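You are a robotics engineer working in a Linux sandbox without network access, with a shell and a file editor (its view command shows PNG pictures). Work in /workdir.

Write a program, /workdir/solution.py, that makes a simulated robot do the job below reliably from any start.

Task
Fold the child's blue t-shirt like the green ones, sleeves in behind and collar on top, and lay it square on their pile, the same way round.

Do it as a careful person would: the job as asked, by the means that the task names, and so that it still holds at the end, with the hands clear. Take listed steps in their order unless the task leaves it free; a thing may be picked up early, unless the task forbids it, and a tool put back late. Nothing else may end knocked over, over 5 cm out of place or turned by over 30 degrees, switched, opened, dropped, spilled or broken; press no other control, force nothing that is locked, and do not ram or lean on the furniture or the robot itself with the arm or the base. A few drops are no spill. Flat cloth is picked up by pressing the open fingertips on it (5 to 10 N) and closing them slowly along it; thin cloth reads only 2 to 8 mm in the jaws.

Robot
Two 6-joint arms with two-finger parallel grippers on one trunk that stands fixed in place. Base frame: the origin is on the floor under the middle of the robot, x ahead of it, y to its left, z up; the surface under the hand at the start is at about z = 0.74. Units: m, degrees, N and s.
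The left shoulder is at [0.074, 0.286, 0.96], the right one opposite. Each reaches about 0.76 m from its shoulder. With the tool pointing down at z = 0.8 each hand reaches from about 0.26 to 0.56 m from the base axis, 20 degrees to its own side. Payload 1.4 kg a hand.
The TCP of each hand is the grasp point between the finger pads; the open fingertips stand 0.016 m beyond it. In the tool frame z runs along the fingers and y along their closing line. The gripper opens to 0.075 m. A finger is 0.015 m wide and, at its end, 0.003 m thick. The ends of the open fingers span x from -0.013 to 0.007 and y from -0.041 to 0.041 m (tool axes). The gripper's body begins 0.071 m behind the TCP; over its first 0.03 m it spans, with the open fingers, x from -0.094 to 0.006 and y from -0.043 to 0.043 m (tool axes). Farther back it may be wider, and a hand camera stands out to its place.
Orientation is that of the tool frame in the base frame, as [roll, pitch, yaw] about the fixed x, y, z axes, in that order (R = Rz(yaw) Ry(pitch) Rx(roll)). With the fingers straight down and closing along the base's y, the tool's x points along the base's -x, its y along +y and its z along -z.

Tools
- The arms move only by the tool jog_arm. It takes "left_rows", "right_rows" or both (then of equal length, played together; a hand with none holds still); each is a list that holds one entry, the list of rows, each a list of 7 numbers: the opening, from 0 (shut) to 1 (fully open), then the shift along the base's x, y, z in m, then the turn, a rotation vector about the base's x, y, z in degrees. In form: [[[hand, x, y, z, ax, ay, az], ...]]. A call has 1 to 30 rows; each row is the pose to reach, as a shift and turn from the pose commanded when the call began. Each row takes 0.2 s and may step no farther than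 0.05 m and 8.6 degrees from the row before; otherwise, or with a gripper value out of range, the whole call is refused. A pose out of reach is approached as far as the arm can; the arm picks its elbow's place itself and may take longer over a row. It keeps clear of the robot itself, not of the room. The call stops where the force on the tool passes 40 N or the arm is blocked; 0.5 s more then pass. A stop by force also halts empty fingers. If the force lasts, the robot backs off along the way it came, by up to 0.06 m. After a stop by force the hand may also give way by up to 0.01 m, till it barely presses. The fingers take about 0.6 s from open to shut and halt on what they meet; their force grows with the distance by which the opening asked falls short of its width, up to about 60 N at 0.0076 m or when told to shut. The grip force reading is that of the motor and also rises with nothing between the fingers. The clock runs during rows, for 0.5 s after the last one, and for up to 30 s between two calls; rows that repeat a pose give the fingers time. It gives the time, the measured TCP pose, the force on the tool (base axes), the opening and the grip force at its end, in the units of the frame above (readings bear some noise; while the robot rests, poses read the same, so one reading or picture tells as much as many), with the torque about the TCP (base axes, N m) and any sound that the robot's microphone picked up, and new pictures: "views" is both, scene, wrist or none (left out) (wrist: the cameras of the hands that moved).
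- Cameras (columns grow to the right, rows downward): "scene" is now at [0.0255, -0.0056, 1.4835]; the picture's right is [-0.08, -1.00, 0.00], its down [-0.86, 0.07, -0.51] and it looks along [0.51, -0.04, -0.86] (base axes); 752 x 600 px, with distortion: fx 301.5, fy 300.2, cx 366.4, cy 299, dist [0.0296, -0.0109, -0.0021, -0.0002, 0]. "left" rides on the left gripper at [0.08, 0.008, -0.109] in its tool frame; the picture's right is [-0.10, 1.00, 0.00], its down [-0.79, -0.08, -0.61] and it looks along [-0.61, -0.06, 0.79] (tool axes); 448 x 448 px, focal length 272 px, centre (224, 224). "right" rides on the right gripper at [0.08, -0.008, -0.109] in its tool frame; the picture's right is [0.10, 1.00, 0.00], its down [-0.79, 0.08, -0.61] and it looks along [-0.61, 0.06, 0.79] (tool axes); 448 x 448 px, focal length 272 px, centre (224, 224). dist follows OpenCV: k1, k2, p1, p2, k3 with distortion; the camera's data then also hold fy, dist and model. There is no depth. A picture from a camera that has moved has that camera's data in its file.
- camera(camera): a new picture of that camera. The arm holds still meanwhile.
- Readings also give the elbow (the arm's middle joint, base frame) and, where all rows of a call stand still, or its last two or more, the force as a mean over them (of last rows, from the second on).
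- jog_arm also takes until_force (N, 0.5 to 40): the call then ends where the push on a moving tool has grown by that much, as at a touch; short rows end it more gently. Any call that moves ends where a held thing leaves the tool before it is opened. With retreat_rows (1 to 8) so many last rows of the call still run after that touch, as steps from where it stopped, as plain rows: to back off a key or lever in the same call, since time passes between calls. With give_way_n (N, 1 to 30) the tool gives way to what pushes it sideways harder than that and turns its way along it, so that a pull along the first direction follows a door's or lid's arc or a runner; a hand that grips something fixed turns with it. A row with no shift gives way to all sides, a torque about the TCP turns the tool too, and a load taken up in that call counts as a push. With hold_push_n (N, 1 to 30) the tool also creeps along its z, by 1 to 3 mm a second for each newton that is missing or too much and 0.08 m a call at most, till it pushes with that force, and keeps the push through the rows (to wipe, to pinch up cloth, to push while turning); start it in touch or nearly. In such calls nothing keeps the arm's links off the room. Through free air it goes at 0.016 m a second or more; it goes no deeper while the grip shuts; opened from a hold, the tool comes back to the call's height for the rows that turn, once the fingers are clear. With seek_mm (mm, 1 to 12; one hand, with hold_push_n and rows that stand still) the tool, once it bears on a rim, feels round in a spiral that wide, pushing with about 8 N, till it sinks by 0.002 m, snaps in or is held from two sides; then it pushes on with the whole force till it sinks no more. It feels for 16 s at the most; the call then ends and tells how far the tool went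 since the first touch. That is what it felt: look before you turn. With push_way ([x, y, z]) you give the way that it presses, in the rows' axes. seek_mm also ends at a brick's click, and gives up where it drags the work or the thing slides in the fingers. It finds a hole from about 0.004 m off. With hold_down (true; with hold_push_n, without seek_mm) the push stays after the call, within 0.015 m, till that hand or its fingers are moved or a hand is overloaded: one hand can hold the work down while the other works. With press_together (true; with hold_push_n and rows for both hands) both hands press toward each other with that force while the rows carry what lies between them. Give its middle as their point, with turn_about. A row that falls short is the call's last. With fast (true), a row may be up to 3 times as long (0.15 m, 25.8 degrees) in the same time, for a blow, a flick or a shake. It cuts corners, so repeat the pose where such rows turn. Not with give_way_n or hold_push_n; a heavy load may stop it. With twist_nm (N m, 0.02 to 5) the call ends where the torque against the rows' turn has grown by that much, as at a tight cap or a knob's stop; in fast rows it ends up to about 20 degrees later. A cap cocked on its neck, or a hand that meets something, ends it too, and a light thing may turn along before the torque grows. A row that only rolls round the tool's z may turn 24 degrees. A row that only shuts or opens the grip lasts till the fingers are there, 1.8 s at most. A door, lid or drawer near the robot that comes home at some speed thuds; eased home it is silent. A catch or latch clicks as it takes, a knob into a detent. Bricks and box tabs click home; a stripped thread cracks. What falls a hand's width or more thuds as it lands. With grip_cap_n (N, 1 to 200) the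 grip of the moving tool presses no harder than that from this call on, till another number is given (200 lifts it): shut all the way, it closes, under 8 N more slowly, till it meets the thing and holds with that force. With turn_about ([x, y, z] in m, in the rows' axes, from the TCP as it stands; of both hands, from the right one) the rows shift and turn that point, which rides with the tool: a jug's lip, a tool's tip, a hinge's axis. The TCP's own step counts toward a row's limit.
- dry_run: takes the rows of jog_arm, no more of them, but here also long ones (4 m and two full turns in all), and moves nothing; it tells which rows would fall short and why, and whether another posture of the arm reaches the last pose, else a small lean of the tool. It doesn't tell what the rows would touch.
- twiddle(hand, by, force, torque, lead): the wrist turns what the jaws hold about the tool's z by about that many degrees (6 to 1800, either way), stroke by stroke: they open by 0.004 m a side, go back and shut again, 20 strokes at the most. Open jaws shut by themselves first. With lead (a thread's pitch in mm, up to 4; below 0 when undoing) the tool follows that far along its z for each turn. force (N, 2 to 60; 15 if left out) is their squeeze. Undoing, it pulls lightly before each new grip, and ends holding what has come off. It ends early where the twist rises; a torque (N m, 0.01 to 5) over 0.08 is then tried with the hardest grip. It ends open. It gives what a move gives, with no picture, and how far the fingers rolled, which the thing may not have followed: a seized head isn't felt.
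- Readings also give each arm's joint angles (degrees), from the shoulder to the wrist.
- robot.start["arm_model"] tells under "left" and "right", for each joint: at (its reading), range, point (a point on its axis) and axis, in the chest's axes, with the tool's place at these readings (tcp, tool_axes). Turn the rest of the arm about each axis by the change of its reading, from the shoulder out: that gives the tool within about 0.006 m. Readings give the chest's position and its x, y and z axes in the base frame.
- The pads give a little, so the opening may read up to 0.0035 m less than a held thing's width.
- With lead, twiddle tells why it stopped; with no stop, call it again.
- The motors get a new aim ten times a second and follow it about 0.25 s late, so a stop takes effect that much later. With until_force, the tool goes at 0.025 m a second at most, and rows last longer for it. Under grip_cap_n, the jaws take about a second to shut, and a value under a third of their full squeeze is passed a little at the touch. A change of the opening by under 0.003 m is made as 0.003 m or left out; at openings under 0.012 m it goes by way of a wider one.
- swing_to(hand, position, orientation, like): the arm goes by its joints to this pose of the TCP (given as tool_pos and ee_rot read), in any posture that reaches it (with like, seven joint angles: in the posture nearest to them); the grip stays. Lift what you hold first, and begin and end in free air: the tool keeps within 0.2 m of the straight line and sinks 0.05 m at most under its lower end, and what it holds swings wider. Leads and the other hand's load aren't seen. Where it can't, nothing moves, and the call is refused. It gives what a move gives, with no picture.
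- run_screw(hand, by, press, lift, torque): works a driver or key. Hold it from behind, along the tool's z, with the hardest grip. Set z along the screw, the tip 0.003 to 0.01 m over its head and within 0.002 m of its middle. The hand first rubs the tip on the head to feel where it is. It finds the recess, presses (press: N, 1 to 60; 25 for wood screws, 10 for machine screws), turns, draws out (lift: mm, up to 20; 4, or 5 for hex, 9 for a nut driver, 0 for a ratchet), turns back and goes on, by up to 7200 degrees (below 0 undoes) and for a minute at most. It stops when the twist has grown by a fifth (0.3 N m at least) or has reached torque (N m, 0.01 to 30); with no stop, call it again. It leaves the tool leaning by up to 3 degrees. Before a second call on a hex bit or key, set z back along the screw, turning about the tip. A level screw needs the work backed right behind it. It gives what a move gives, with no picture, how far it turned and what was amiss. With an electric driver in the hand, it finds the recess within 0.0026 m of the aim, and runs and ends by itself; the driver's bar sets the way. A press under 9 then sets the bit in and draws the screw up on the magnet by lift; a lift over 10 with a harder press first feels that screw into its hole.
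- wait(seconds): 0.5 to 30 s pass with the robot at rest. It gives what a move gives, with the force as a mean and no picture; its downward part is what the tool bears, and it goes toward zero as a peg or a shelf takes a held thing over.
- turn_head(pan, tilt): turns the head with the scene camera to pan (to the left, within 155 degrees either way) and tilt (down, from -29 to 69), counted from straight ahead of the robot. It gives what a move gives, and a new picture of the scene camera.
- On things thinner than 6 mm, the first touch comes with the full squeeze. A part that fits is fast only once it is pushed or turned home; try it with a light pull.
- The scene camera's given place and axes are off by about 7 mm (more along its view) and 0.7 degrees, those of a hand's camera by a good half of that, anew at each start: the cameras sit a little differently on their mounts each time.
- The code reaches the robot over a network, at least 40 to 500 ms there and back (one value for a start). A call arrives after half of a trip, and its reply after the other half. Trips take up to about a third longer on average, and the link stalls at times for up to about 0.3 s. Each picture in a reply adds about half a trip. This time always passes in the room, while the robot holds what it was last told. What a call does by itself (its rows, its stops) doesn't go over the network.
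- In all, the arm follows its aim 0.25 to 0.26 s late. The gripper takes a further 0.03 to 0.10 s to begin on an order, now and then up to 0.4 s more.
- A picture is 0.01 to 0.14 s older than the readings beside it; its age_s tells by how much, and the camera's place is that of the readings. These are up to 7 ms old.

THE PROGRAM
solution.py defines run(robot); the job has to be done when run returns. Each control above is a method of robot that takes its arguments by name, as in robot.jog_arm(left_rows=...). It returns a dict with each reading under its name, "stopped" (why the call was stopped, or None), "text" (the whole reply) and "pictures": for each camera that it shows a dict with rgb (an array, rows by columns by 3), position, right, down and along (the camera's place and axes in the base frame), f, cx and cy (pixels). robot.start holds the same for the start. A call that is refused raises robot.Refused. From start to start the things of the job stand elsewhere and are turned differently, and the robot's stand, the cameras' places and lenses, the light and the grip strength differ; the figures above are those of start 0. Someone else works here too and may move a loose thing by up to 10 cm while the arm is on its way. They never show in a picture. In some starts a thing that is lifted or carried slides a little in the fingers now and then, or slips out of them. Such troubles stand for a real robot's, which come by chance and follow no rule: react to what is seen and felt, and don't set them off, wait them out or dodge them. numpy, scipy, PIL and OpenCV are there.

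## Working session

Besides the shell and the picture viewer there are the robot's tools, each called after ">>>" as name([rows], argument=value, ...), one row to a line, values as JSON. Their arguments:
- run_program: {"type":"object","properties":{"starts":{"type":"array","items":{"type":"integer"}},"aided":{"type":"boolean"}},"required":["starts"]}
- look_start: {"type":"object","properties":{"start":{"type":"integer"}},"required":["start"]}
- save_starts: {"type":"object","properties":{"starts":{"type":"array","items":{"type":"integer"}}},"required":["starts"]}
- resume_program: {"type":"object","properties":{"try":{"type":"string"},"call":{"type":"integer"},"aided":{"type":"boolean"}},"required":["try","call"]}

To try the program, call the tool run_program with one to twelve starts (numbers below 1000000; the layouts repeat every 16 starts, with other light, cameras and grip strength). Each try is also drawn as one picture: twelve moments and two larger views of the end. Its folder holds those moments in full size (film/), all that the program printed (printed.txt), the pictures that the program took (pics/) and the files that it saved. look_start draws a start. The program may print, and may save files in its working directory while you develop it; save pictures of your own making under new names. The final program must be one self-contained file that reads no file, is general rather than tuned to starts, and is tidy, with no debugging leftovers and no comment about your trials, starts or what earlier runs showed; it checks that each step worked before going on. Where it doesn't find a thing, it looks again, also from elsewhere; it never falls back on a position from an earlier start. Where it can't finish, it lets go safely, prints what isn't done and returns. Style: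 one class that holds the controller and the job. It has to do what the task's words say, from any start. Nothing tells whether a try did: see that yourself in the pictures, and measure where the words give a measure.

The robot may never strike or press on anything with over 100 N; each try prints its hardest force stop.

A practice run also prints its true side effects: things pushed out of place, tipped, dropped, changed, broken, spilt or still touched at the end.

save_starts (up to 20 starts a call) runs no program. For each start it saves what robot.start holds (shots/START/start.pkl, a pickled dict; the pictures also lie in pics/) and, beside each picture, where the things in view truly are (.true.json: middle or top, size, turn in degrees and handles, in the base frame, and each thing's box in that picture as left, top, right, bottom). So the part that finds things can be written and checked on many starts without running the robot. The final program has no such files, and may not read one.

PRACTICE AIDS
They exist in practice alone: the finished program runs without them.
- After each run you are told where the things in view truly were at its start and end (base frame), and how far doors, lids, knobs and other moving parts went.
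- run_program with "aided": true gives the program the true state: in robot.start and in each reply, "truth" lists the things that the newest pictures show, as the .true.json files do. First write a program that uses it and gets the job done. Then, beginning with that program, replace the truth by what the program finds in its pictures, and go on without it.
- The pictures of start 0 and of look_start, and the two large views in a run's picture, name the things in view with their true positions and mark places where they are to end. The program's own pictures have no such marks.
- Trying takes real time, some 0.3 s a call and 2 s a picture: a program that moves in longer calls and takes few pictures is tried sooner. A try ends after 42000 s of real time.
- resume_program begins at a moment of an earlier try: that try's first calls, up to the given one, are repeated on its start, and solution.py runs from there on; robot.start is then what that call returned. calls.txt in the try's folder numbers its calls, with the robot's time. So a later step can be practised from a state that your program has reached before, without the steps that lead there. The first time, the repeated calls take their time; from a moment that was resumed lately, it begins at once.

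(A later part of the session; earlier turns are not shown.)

```bash
cd /workdir; ls; ls dev runs | head -100; cat dev/base.py
```

```text
dev
pics
runs
shots
solution.py
start0
tmp
dev:
base.py
e1.py
e2.py
e3.py
e4.py
e5.py
e6.py
kin.py
mock.py
viz.py

runs:
002_start1
003_start9
004_start1
004_start12
004_start13
004_start2
004_start3
004_start5
005_start0
005_start10
005_start13
005_start14
005_start3
005_start9
006_start0
006_start13
006_start14
006_start6
006_start7
006_start9
007_start0
007_start10
007_start11
007_start12
007_start14
007_start2
007_start3
007_start4
007_start6
007_start7
007_start8
007_start9
008_start0
008_start9
import time, pickle
import numpy as np, cv2
from scipy.spatial.transform import Rotation as Rot
np.set_printoptions(precision=3,suppress=True,linewidth=160)
def print(*a,**k):
    with open('log.txt','a') as f: f.write(' '.join(map(str,a))+'\n')
DOWN=np.diag([-1.,1,-1])
BASE={'left':np.array([0.06,0.3]),'right':np.array([0.06,-0.3])}
SIDE={'left':1,'right':-1}; OTHER={'left':'right','right':'left'}
TIP=np.array([-0.003,0,0.016]); ZT=0.74
RES=0.002; X1=1.1; Y1=0.9
def rot(ax,a): return Rot.from_euler(ax,a,degrees=True).as_matrix()
def ori(head=0,lean=0,roll=0):
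    return rot('z',head)@rot('y',-lean)@rot('z',roll)@DOWN
def ang(d): return np.degrees(np.arctan2(d[1],d[0]))
def az(h,p): return ang(np.array(p[:2])-BASE[h])
def wrap(a): return (a+180)%360-180
def unit(a): return np.array([np.cos(np.radians(a)),np.sin(np.radians(a))])
def P3(p,z): return np.array([p[0],p[1],z])
def joints(h,tip,R):
    W=tip+R@(np.array([-0.044,0,-0.1663])-TIP)
    a=az(h,W); u=P3(unit(a),0); n=P3(unit(a+90),0); z=R[:,2]
    side=np.degrees(np.arcsin(np.clip(z@n,-1,1))); phi=np.arctan2(z@u,-z[2])
    r5=np.linalg.norm(W[:2]-BASE[h])-0.02-0.074*np.sin(phi); z5=W[2]-0.96+0.074*np.cos(phi)
    D=np.hypot(r5,z5); l1,l2=0.264,0.2522; Dc=np.clip(D,0.05,l1+l2-1e-6); t=np.arctan2(r5,z5)
    q2=np.degrees(t-np.arccos((l1*l1+Dc*Dc-l2*l2)/(2*l1*Dc))); q4=np.degrees(t+np.arccos((l2*l2+Dc*Dc-l1*l1)/(2*l2*Dc)))+13.76-q2
    q5=180-np.degrees(phi)-q2-q4; a6=u*np.cos(phi)+np.array([0,0,np.sin(phi)])
    roll=np.degrees(np.arctan2(np.cross(-a6,R[:,0])@z,-a6@R[:,0]))
    return np.array([a,q2,q4,q5,side,roll]),D
def slack(h,tip,R):
    q,D=joints(h,tip,R)
    return min((0.512-D)*500,88-abs(q[3]),80-abs(q[4]),118-abs(q[5]),118-q[1],q[1]+88,170-q[2],140-abs(q[0]))
def stance(h,tip,head=None,least=0):
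    head=az(h,tip) if head is None else head
    best=None
    for lean in range(int(least),121,3):
        m=slack(h,tip,ori(head,lean))
        if m>5: return ori(head,lean)
        if best is None or m>best[0]: best=(m,lean)
    print('   !no stance',h,tip,head,best)
    return ori(head,best[1])
def project(cam,P):
    d=np.asarray(P,float)-cam['position']
    z=np.maximum(d@np.array(cam['along']),1e-3); x=d@np.array(cam['right'])/z; y=d@np.array(cam['down'])/z
    if 'dist' in cam:
        k1,k2,p1,p2,k3=cam['dist']; r2=np.minimum(x*x+y*y,4); g=1+k1*r2+k2*r2**2+k3*r2**3
        x,y=x*g+2*p1*x*y+p2*(r2+2*x*x),y*g+p1*(r2+2*y*y)+2*p2*x*y
    return np.stack([cam['cx']+cam['f']*x,cam['cy']+cam.get('fy',cam['f'])*y],-1)
def rays(cam,uv):
    K=np.array([[cam['f'],0,cam['cx']],[0,cam.get('fy',cam['f']),cam['cy']],[0,0,1.]])
    xy=cv2.undistortPoints(np.asarray(uv,float).reshape(-1,1,2),K,np.array(cam.get('dist',np.zeros(5)),float)).reshape(-1,2)
    return xy[:,:1]*cam['right']+xy[:,1:]*cam['down']+cam['along']
def onplane(cam,uv,z):
    d=rays(cam,uv); return (cam['position']+d*((z-cam['position'][2])/np.minimum(d[:,2],-0.05))[:,None])[:,:2]
def blue(rgb):
    f=cv2.GaussianBlur(rgb.astype(np.float32),(0,0),0.7); r,g,b=f[...,0],f[...,1],f[...,2]
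    m=((b-r)>0.12*(b+r)+3)&(b>g)
    n,lab,st,_=cv2.connectedComponentsWithStats(m.astype(np.uint8))
    return np.isin(lab,[i for i in range(1,n) if st[i,4]>40])
def bluepts(cam):
    v,u=np.nonzero(blue(cam['rgb'])); return np.c_[u,v]
def green(rgb):
    f=cv2.GaussianBlur(rgb.astype(np.float32),(0,0),0.7); r,g,b=f[...,0],f[...,1],f[...,2]
    m=((g-r)>0.07*(g+r)+2)&((g-b)>0.07*(g+b)+2)
    m=cv2.morphologyEx(m.astype(np.uint8),cv2.MORPH_OPEN,np.ones((3,3),np.uint8))
    n,lab,st,_=cv2.connectedComponentsWithStats(m)
    return lab==1+np.argmax(st[1:,4]) if n>1 else m>0
def find_tip(cam,bg,tip,R):
    """pixel of the shut fingertips, from the picture and one without the hand"""
    uv=project(cam,tip); e=uv-project(cam,tip-R[:,2]*0.04); e/=np.linalg.norm(e)
    a=cam['rgb'].astype(np.float32).max(2); b=bg['rgb'].astype(np.float32).max(2)
    S=4; g=np.arange(-22*S,22*S+1)/S; U,V=np.meshgrid(uv[0]+g,uv[1]+g); U=U.astype(np.float32); V=V.astype(np.float32)
    q=cv2.remap(a/np.maximum(b,1),U,V,cv2.INTER_LINEAR)
    lo,hi=np.percentile(q,2),np.percentile(q,70)
    n,lab,st,_=cv2.connectedComponentsWithStats((q<(lo+hi)/2).astype(np.uint8))
    if n<2 or lo>0.6*hi: return None
    k=max(range(1,n),key=lambda i:((lab==i)&(np.hypot(U-uv[0]+12*e[0],V-uv[1]+12*e[1])<12)).sum())
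    P=np.c_[U[lab==k],V[lab==k]]; s=P@e
    return P[s>s.max()-1.5].mean(0)

from scipy.optimize import least_squares
def norm(v): return np.linalg.norm(v,axis=-1)
class B:
    def __init__(s,robot):
        s.r=robot; s.last=robot.start; s.open={h:min(1,max(0,robot.start[h+'_gripper_width']/0.075)) for h in BASE}
        for h in BASE:
            if s.open[h]<0.2: s.open[h]=0
        s.n=0; s.t0=time.time(); s.cmd={}; s.fix=np.zeros(6); s.off={h:np.zeros(3) for h in BASE}
        for h in BASE: s.sync(h)
    def sync(s,h): s.cmd[h]=(s.tip(h),s.R(h))
    def R(s,h): return rot('xyz',s.last[h+'_ee_rot'])
    def tip(s,h): return np.array(s.last[h+'_tool_pos'])+s.R(h)@TIP+s.off[h]
    def width(s,h): return s.last[h+'_gripper_width']
    def note(s,tag,rep,hands=BASE):
        if 'left_tool_pos' in rep: s.last=rep
        o=f"{tag} t={s.last['t']:.1f} wall={time.time()-s.t0:.0f}"+(f" STOP={rep.get('stopped')}" if rep.get('stopped') else '')
        for h in hands: o+=f" | {h[0]} {s.tip(h)} e{np.round(1000*(s.tip(h)-s.cmd[h][0])).astype(int)} F{np.round(s.last[h+'_force']).astype(int)} w{s.last[h+'_gripper_width']*1000:.1f}"
        print(o)
        for l in rep['text'].split('\n'):
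            if not l.startswith(('t:','left_','right_','chest','head pan','left joints','right joints','truth','stopped')): print('     >',l[:200])
        return rep
    def path(s,tag,speed=0.047,hold=0,turn=8.3,**kw):
        """ways: lists of (tip, R[, opening[, rows]])"""
        ways={h:kw.pop(h) for h in BASE if h in kw}
        tcp=lambda c:(np.array(c[0])-c[1]@TIP,c[1])
        cur={h:tcp(s.cmd[h]) for h in ways}; ref=dict(cur); seq={h:[] for h in ways}
        for i in range(len(next(iter(ways.values())))):
            n=1; goal={}
            for h in ways:
                w=ways[h][i]; p,R=goal[h]=tcp(w)
                if len(w)>2 and w[2] is not None: s.open[h]=w[2]
                n=max(n,w[3] if len(w)>3 else 1,int(np.ceil(norm(p-cur[h][0])/speed)),int(np.ceil(np.degrees(Rot.from_matrix(R@cur[h][1].T).magnitude())/turn)))
            for h in ways:
                p,R=goal[h];p0,R0=cur[h];w=Rot.from_matrix(R@R0.T).as_rotvec()
                for k in range(1,n+1): seq[h].append((p0+(p-p0)*k/n,Rot.from_rotvec(w*k/n).as_matrix()@R0,s.open[h]))
                cur[h]=(p,R)
        for h in ways: seq[h]+=[seq[h][-1]]*hold
        N=len(seq[h])
        for a in range(0,N,30):
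            args={}
            for h in ways:
                args[h+'_rows']=[[[float(o),*map(float,p-ref[h][0]),*map(float,Rot.from_matrix(R@ref[h][1].T).as_rotvec(degrees=True))] for p,R,o in seq[h][a:a+30]]]
                ref[h]=seq[h][a:a+30][-1]; s.cmd[h]=(ref[h][0]+ref[h][1]@TIP,ref[h][1])
            rep=s.note(tag,s.r.jog_arm(**args,**kw),ways)
            if rep['stopped']:
                for h in ways: s.sync(h)
                break
        return rep
    def resync(s):
        for h in BASE:
            if norm(s.tip(h)-s.cmd[h][0])>0.015 or Rot.from_matrix(s.R(h)@s.cmd[h][1].T).magnitude()>0.06: print('  resync',h); s.sync(h)
    def fixed(s,c,f=None):
        f=s.fix if f is None else f; Q=Rot.from_rotvec(f[3:]).as_matrix()
        return dict(c,position=c['position']+f[:3],**{k:Q@c[k] for k in('right','down','along')})
    def pic(s,cam,tag=''):
        rep=s.r.camera(camera=cam); s.n+=1; c=rep['pictures'][cam]
        if cam=='scene': c=s.fixed(c)
        tr=rep.get('truth',[]); tr=tr['things'] if isinstance(tr,dict) else tr
        pickle.dump(dict(c,truth=tr,tips={h:s.tip(h) for h in BASE},Rs={h:s.R(h) for h in BASE},open=dict(s.open)),open(f'p{s.n:02d}_{cam}_{tag}.pkl','wb'))
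        for t in tr:
            if 'blue' in t['name']:
                s.truth=t; s.K=K=np.array(t['own_corners']+[t['neck']])
                print(f'   pic{s.n} truth',K.tolist(),t['lies_open'],t['top_z'],*[f'{h[0]} {norm(K-s.tip(h))}' for h in BASE if s.open[h]==0])
        return c
    def parkpose(s,h): return (np.array([0.2,0.55*SIDE[h],0.98]),ori(60*SIDE[h],10))
    def park(s,*hs):
        w={}
        for h in hs:
            p,R=s.cmd[h]; q=P3(p,max(p[2],0.88)); w[h]=[(q,R if slack(h,q,R)>0 else stance(h,q)),s.parkpose(h)]
        s.path('park',**w); s.resync()
    def calibrate(s,bg):
        edge=np.array([0.010,0,0]); obs=[]
        bright=cv2.erode(((bg['rgb'].max(2)>100)&~blue(bg['rgb'])&~green(bg['rgb'])).astype(np.uint8),np.ones((25,25),np.uint8))
        for h in BASE:
            C=[P3(BASE[h]+r*unit(a*SIDE[h]),0.84) for r in (0.28,0.36,0.44) for a in range(-60,31,10)]
            C=[p for p in C if p[0]>0.27 and bright[tuple(np.clip(project(bg,p)[::-1].astype(int),0,[599,751]))]]
            pts=[]
            for want in ([0.5,0.3],[0.45,0.1],[0.3,0.05]):
                want=np.array(want)*[1,SIDE[h]]; C2=[p for p in C if all(norm(p-q)>0.08 for q in pts)]
                if C2: pts.append(min(C2,key=lambda p:norm(p[:2]-want)))
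            for p in pts:
                s.path('cal',**{h:[(p,ori(az(h,p)),0)]},hold=1); c=s.r.camera(camera='scene')['pictures']['scene']
                t=s.tip(h)+s.R(h)@edge; uv=find_tip(c,bg,t,s.R(h))
                if uv is not None: obs.append((h,t,uv))
            s.park(h)
        def res(x):
            c=s.fixed(bg,x[:6]); o={'left':x[6:9],'right':x[9:]}
            return np.concatenate([(project(c,t+o[h])-uv)/1.2 for h,t,uv in obs]+[x[:3]/0.007,x[3:6]/0.01,x[6:]/np.tile([0.003,0.003,0.002],2)])
        r=least_squares(res,np.zeros(12),loss='soft_l1',f_scale=2,x_scale=0.01); s.fix=r.x[:6]
        s.off={'left':r.x[6:9]*[1,1,0],'right':r.x[9:]*[1,1,0]}
        for h in BASE: s.sync(h)
        print('cal',r.x*1000,r.fun[:2*len(obs)])
    def pinch(s,targets,opening=0.6,push=7,high=0.80,look=False):
        """targets: hand -> (xy, head)"""
        w={}; w2={}
        for h,(p,hd) in targets.items():
            R=stance(h,P3(p,0.78),hd); c=s.cmd[h][0]; mid=P3((c[:2]+2*p)/3,max(high+0.04,min(c[2],0.9)))
            w[h]=[(mid,R if slack(h,mid,R)>0 else stance(h,mid),opening),(P3(p,high),R)]
            lo=P3(p,ZT+0.003-push*norm(p-BASE[h])/170)
            w2[h]=[(P3(p,ZT+0.015),R),(lo,R,None,2),(lo,R)]+[(lo,R,opening*k/4) for k in (3,2,1,0,0)]
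        if look:
            s.path('over',**w)
            for h in targets: s.pic(h,'over')
            s.path('pinch',**w2)
        else: s.path('pinch',**{h:w[h]+w2[h] for h in w})
    def release(s,*hs,opening=0.5,back=None):
        w={}
        for h in hs:
            p,R=s.cmd[h]; q=p-R[:,2]*0.03+[0,0,0.02]; q2=P3(q,max(q[2],0.86))
            w[h]=[(p,R,opening),(p,R),(q,R),(q2,R if slack(h,q2,R)>0 else stance(h,q2))]
        return w
HAND=np.array([[-0.004,0,0.004,0.018],[-0.02,0,-0.04,0.04],[-0.044,0,-0.085,0.06],[-0.044,0,-0.13,0.035],[-0.044,0,-0.166,0.04],[0.085,0,-0.112,0.025],[0.04,0,-0.12,0.012]])
def balls(h,tip,R):
    q,D=joints(h,tip,R); u=P3(unit(q[0]),0); up=np.array([0,0,1.]); dirn=lambda a:u*np.sin(np.radians(a))+up*np.cos(np.radians(a))
    S=P3(BASE[h],0.96)+0.02*u; E=S+0.264*dirn(q[1]); F=E+0.06*dirn(q[1]+q[2]-90); P5=F+0.245*dirn(q[1]+q[2])
    C=tip+(HAND[:,:3]-TIP)@R.T; J6=C[4]+0.045*dirn(q[1]+q[2]+q[3]-90)
    arm=[(J6,0.04),(P5,0.048)]+[(P5+(F-P5)*k/4,0.04) for k in (1,2,3,4)]+[(E,0.05),((E+S)/2,0.04)]
    return np.r_[np.c_[C,HAND[:,3]],[[*c,r] for c,r in arm]]
def gap(a,b): return (norm(a[:,None,:3]-b[None,:,:3])-a[:,None,3]-b[None,:,3]).min()
def bodygap(a):
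    d=np.abs(a[:9,:3]-[0,0,0.87])-[0.15,0.41,0.015]
    return (norm(np.maximum(d,0))-a[:9,3]).min()
```

```bash
cd /workdir; cat dev/e5.py; cat dev/viz.py; cat dev/mock.py
```

```text
LAY={0:(.461,-.023),2:(.554,-.13),3:(.488,.094),4:(.497,.095),6:(.497,-.086),7:(.445,-.035),8:(.513,-.131),9:(.454,-.022),10:(.413,-.151),11:(.527,-.16),12:(.433,-.046),13:(.436,.221),14:(.441,-.004),15:(.456,-.132),1:(.412,-.279),5:(.461,.237)}
def outline(cam,z=ZT+0.005):
    m=blue(cam['rgb']).astype(np.uint8); cs,_=cv2.findContours(m,cv2.RETR_EXTERNAL,cv2.CHAIN_APPROX_NONE)
    return onplane(cam,max(cs,key=cv2.contourArea)[:,0],z)
def inset(O,p,d=0.015):
    near=O[norm(O-p)<0.05].mean(0); c=O.mean(0); e=near-p+0.1*(c-p)/norm(c-p)*0.05
    return p+e/norm(e)*d
def hold_pose(h,x,y,z,least=0): 
    p=np.array([x,y,z]); return (p,stance(h,p,-SIDE[h]*15,least))
def both(b,tag,yc,d,pts,**kw):
    return b.path(tag,**{h:[hold_pose(h,x,yc+SIDE[h]*d/2,z,l) for x,z,l in pts] for h in BASE},**kw)
def spread(b,pl,pr,yc,style,dmax=0.56):
    b.pinch({'left':(pl,az('left',pl)),'right':(pr,az('right',pr))},high=0.83)
    d=max(norm(pl-pr)+0.03,0.2); x0=0.25 if style=='away' else 0.36
    w={}
    for h in BASE:
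        p=P3(b.cmd[h][0],0.88); w[h]=[(p,stance(h,p)),hold_pose(h,x0,yc+SIDE[h]*d/2,1.13,45)]
    b.path('lift',**w)
    while d<dmax:
        m=b.tip('left')[1]-b.tip('right')[1]; print('   gap',round(d,3),round(m,3))
        if d-m>0.014: d=m-0.005; break
        if min(b.width(h) for h in BASE)<0.001: break
        d+=0.045; both(b,'wider',yc,d,[(x0,1.13,45)])
    b.pic('scene','taut')
    if style=='fling':
        both(b,'fling',yc,d,[(0.48,1.13,48),(0.61,1.10,51),(0.58,0.99,45),(0.50,0.89,39),(0.43,0.83,33),(0.38,0.80,30),(0.34,0.78,27),(0.30,0.765,24)],speed=0.148,turn=25,fast=True)
    elif style=='drag':
        both(b,'drag',yc,d,[(0.55,1.13,45),(0.70,1.10,60),(0.55,0.93,42),(0.42,0.81,30),(0.30,0.765,24)])
    else:
        both(b,'away',yc,d,[(0.38,0.98,36),(0.52,0.84,30),(0.63,0.765,30)])
    w=b.release('left','right')
    b.path('release',**{h:w[h]+[b.parkpose(h)] for h in w}); b.resync()
def arc(b,h,p,q,hd,top,end=0.762,n=5):
    w=[]
    for k in range(1,n+1):
        a=np.pi*k/n; f=(1-np.cos(a))/2; t=P3(p+(q-p)*f,ZT+0.01+(end-ZT-0.01)*f+top*np.sin(a)); w.append((t,stance(h,t,hd)))
    return w
def run(robot):
    b=B(robot)
    b.path('park',**{h:[b.parkpose(h)] for h in BASE})
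    robot.turn_head(pan=0,tilt=58)
    cam=b.pic('scene','heap'); lane=min(LAY,key=lambda k:norm(np.array(LAY[k])-b.truth['centre'][:2]))
    style={0:'fling',2:'drag',3:'away',4:'fling',6:'drag',7:'away',8:'fling',9:'drag',10:'fling',11:'away',12:'fling',14:'drag'}[lane]; print('lane',lane,style)
    b.calibrate(cam); cam=b.pic('scene','heap')
    v,u=np.nonzero(green(cam['rgb'])); G=onplane(cam,np.c_[u,v],0.775); yc=max(0.02,G[:,1].max()+0.28)
    flat=False
    for it in range(6):
        O=outline(cam); K=b.K[:,:2]
        ex=[norm(O-k).min()<0.018 and all(norm(k-K[j])>0.04 for j in range(4) if j!=i) for i,k in enumerate(K[:4])]
        ok=lambda p:min(norm(p-BASE[h]) for h in BASE)<0.66
        ex=[e and ok(k) for e,k in zip(ex,K)]
        if it and b.truth['lies_open']>0.85 and K[4,0]-K[:2,0].mean()>0.28: flat=True; break
        if it==5: break
        st=style
        if it==0: pair=[O[np.argmax(O[:,1])],O[np.argmin(O[:,1])]]; why='ends'
        else:
            for i,j in ((0,1),(0,3),(1,2),(2,3),(0,2),(1,3)):
                if ex[i] and ex[j]: pair=[K[i],K[j]]; why=(i,j); break
            else:
                O2=np.array([p for p in O if ok(p)]); ks=[i for i in range(4) if ex[i]]
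                p=K[ks[0]] if ks else O2[np.argmax(norm(O2-O.mean(0)))]
                pair=[p,O2[np.argmax(norm(O2-p))]]; why=('far',ks[:1])
            if why==(0,1) and st=='away': st='drag'
        pair=[inset(O,p) for p in pair]
        if max(norm(pair[0]-BASE['left']),norm(pair[1]-BASE['right']))+0.3*(pair[1][1]-pair[0][1])>max(norm(pair[1]-BASE['left']),norm(pair[0]-BASE['right']))+0.3*(pair[0][1]-pair[1][1]): pair=pair[::-1]
        print('ITER',it,why,ex,pair)
        spread(b,pair[0],pair[1],yc,st)
        cam=b.pic('scene',f'laid{it}')
    if not flat: return
    K=b.K[:,:2]; o=K[:2].mean(0); L=norm(K[4]-o); V=(K[4]-o)/L; U=np.array([-V[1],V[0]]); hd=ang(V)
    print('FLAT',L,[( (k-o)@U,(k-o)@V) for k in K])
    half=0.085
    for h in BASE:
        sd=SIDE[h]; S=max(K[2:4],key=lambda k:sd*(k-o)@U); su,sv=abs((S-o)@U)-0.03,(S-o)@V-0.025
        p=o+U*sd*su+V*sv; q=o+U*sd*(2*half-su)+V*(sv-0.01)
        b.pinch({h:(p,hd)},opening=0.55,look=True)
        b.path('sleeve',**{h:arc(b,h,p,q,hd,0.07)})
        b.path('release',**b.release(h,opening=0.4))
        H=max(K[:2],key=lambda k:sd*(k-o)@U); su=abs((H-o)@U)-0.008
        p=o+U*sd*su+V*0.02; q=o+U*sd*(2*half-su)+V*0.02
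        b.pinch({h:(p,hd)},opening=0.5,look=True)
        b.path('hem',**{h:arc(b,h,p,q,hd,0.035,0.757)})
        w=b.release(h,opening=0.35); b.path('release',**{h:w[h]+[b.parkpose(h)]}); b.resync()
        cam=b.pic('scene','side')
    vf=L-0.215
    P={h:o+U*SIDE[h]*(half-0.005)+V*0.02 for h in BASE}
    b.pinch({h:(P[h],hd) for h in BASE},opening=0.6,look=True)
    b.path('bottom',**{h:arc(b,h,P[h],P[h]+V*2*(vf-0.02),hd,vf*0.7,0.775,6) for h in BASE})
    w=b.release('left','right',opening=0.4); b.path('release',**{h:w[h]+[b.parkpose(h)] for h in w}); b.resync()
    b.pic('scene','folded')
import numpy as np, cv2, pickle, json
def project(cam,P):
    d=np.asarray(P,float)-cam['position']
    z=d@np.array(cam['along']); x=d@np.array(cam['right'])/z; y=d@np.array(cam['down'])/z
    if 'dist' in cam:
        k1,k2,p1,p2,k3=cam['dist']; r2=np.minimum(x*x+y*y,4); g=1+k1*r2+k2*r2**2+k3*r2**3
        x,y=x*g+2*p1*x*y+p2*(r2+2*x*x),y*g+p1*(r2+2*y*y)+2*p2*x*y
    return np.stack([cam['cx']+cam['f']*x,cam['cy']+cam.get('fy',cam['f'])*y],-1)
def top(cam,z=0.742,res=0.002,xr=(-0.1,1.0),yr=(-0.9,0.8)):
    X,Y=np.meshgrid(np.arange(xr[1],xr[0],-res),np.arange(yr[1],yr[0],-res),indexing='ij')
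    uv=project(cam,np.stack([X,Y,np.full_like(X,z)],-1)).astype(np.float32)
    return cv2.remap(np.ascontiguousarray(cam['rgb']),uv[...,0],uv[...,1],cv2.INTER_CUBIC), (lambda p:(int(round((yr[1]-p[1])/res)),int(round((xr[1]-p[0])/res))))
def load(png):
    c=json.load(open(png[:-4]+'.json')); c['rgb']=cv2.imread(png)[...,::-1]; return c
def sheet(ims,n,path):
    h=max(i.shape[0] for i in ims); w=max(i.shape[1] for i in ims)
    W=np.zeros((h*((len(ims)+n-1)//n),w*n,3),np.uint8)
    for k,i in enumerate(ims): W[k//n*h:k//n*h+i.shape[0],k%n*w:k%n*w+i.shape[1]]=i
    cv2.imwrite(path,W[...,::-1])
COL=[(255,0,0),(255,140,0),(0,200,0),(0,255,255),(255,0,255)]
def keys(c):
    for t in c.get('truth',[]):
        if 'blue' in t['name']: return np.array(t['own_corners']+[t['neck']])
    return []
def show(f,mode='raw',size=400,crop=None):
    c=pickle.load(open(f,'rb')); K=keys(c)
    if mode=='top':
        im,px=top(c,res=0.75/size,xr=(0.15,0.9),yr=(-0.35,0.4) if crop is None else crop); im=im.copy()
        for k,col in zip(K,COL): cv2.circle(im,px(k),3,col,-1)
    else:
        im=np.ascontiguousarray(c['rgb']); o=np.zeros(2)
        if 'dist' in c:
            x0,y0,w=crop or (176,40,400); im=im[y0:y0+w,x0:x0+w]; o=np.array([x0,y0])
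        k_=size/im.shape[0]; im=cv2.resize(im,None,fx=k_,fy=k_,interpolation=cv2.INTER_CUBIC)
        for k,col in zip(K,COL): cv2.circle(im,tuple(((project(c,k)-o)*k_).astype(int).tolist()),3,col,-1)
        for h,t in c.get('tips',{}).items(): cv2.drawMarker(im,tuple(np.clip((project(c,t)-o)*k_,-1e4,1e4).astype(int).tolist()),(255,255,0),0,8)
    cv2.putText(im,f.split('/')[-2][-7:]+' '+f.split('/')[-1][:-4],(3,12),0,.42,(255,0,0),1)
    return im
if __name__=='__main__':
    import sys,glob
    n=int(sys.argv[1]); size=int(sys.argv[2]); ims=[]
    for a in sys.argv[3:]:
        mode='raw'
        if a.startswith('top:'): mode='top'; a=a[4:]
        for f in sorted(glob.glob(a)): ims.append(show(f,mode,size))
    sheet(ims,n,'/workdir/tmp/r.png')
"""Kinematic stand-in for the robot: checks rows and reach, replays saved pictures."""
import sys,os,pickle,glob,importlib.util,numpy as np
from scipy.spatial.transform import Rotation as Rot
sys.path.insert(0,'/workdir/dev'); import base
class Robot:
    class Refused(Exception): pass
    def __init__(s,start,pics):
        s.start=pickle.load(open(f'/workdir/shots/{start}/start.pkl','rb')); s.st=dict(s.start); s.pics=pics; s.k=0; s.calls=0
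    def jog_arm(s,fast=False,**kw):
        s.st=dict(s.st,text='t: 0',stopped=None); s.calls+=1
        assert len({len(kw[k][0]) for k in kw if k.endswith('rows') and k!='retreat_rows'})==1
        for h in('left','right'):
            if h+'_rows' not in kw: continue
            rows=np.array(kw[h+'_rows'][0]); assert 1<=len(rows)<=30 and np.isfinite(rows).all(); m=3 if fast else 1
            p=np.array(s.st[h+'_tool_pos']); R=Rot.from_euler('xyz',s.st[h+'_ee_rot'],degrees=True); q=np.zeros(7); worst=(9,)
            for r in rows:
                assert 0<=r[0]<=1 and np.linalg.norm(r[1:4]-q[1:4])<=0.05*m and (Rot.from_rotvec(r[4:],degrees=True)*Rot.from_rotvec(q[4:],degrees=True).inv()).magnitude()<=np.radians(8.6*m),r
                q=r; RR=(Rot.from_rotvec(r[4:],degrees=True)*R); t=p+r[1:4]+RR.as_matrix()@base.TIP
                worst=min(worst,(base.slack(h,t,RR.as_matrix()),tuple(t.round(3).tolist()),tuple(base.joints(h,t,RR.as_matrix())[0].round().tolist())))
            if worst[0]<-1: print('call',s.calls,h,'OUT OF REACH',worst)
            s.st[h+'_tool_pos']=list(p+q[1:4]); s.st[h+'_ee_rot']=list(RR.as_euler('xyz',degrees=True)); s.st[h+'_gripper_width']=max(q[0]*0.075,0.004)
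        s.st['t']+=0.2*len(rows)+0.7
        return s.st
    def turn_head(s,**k): return dict(s.st,**s.camera('scene'))
    def wait(s,seconds): return s.st
    def camera(s,camera):
        c=s.pics(s,camera)
        return {'stopped':None,'text':'t: 0','truth':c.get('truth',[]),'pictures':{camera:c}}
def load():
    os.makedirs('/workdir/tmp/mock',exist_ok=True); os.chdir('/workdir/tmp/mock')
    for f in glob.glob('*'): os.remove(f)
    sp=importlib.util.spec_from_file_location('sol','/workdir/solution.py'); m=importlib.util.module_from_spec(sp); sp.loader.exec_module(m); return m
```

View /workdir/start0/pics/000_scene.png

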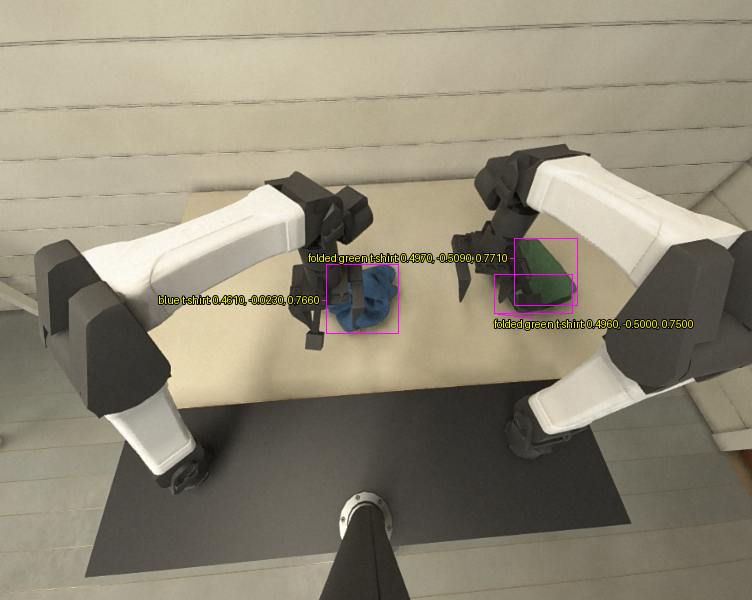

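```bash
cd /workdir; cat runs/007_start2/calls.txt | cut -c1-150; ls runs/007_start2; python3 dev/viz.py 3 400 'top:runs/007_start2/p*laid*.pkl'
```

```text
1 3.0 s jog_arm
2 4.3 s turn_head
3 4.7 s camera
4 7.5 s jog_arm
5 7.7 s camera
6 9.8 s jog_arm
7 10.0 s camera
8 11.8 s jog_arm
9 12.0 s camera
10 15.9 s jog_arm
11 18.6 s jog_arm
12 18.8 s camera
13 20.9 s jog_arm
14 21.1 s camera
15 22.7 s jog_arm
16 22.9 s camera
17 26.8 s jog_arm
18 27.0 s camera
19 38.9 s jog_arm
20 42.1 s jog_arm
21 43.1 s jog_arm
22 43.2 s camera
23 48.3 s jog_arm
24 52.4 s jog_arm
25 52.6 s camera
26 64.7 s jog_arm
27 67.9 s jog_arm
28 68.8 s jog_arm
29 69.7 s jog_arm
30 70.0 s camera
31 75.0 s jog_arm
32 79.2 s jog_arm
33 79.4 s camera
34 86.6 s jog_arm
35 89.6 s jog_arm
36 89.8 s camera
37 94.8 s jog_arm
38 98.9 s jog_arm
39 99.1 s camera
40 115.5 s jog_arm
41 118.6 s jog_arm
42 118.7 s camera
43 123.8 s jog_arm
44 128.3 s jog_arm
45 128.5 s camera
46 132.8 s jog_arm
47 134.9 s jog_arm
48 135.1 s camera
49 140.2 s jog_arm
50 144.6 s jog_arm
51 144.8 s camera
calls.txt
film
film.png
log.txt
p01_scene_heap.pkl
p02_scene_heap.pkl
p03_scene_taut.pkl
p04_scene_laid0.pkl
p05_scene_taut.pkl
p06_scene_laid1.pkl
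p07_scene_taut.pkl
p08_scene_laid2.pkl
p09_scene_taut.pkl
p10_scene_laid3.pkl
p11_scene_taut.pkl
p12_scene_laid4.pkl
pics
printed.txt
solution.py
```

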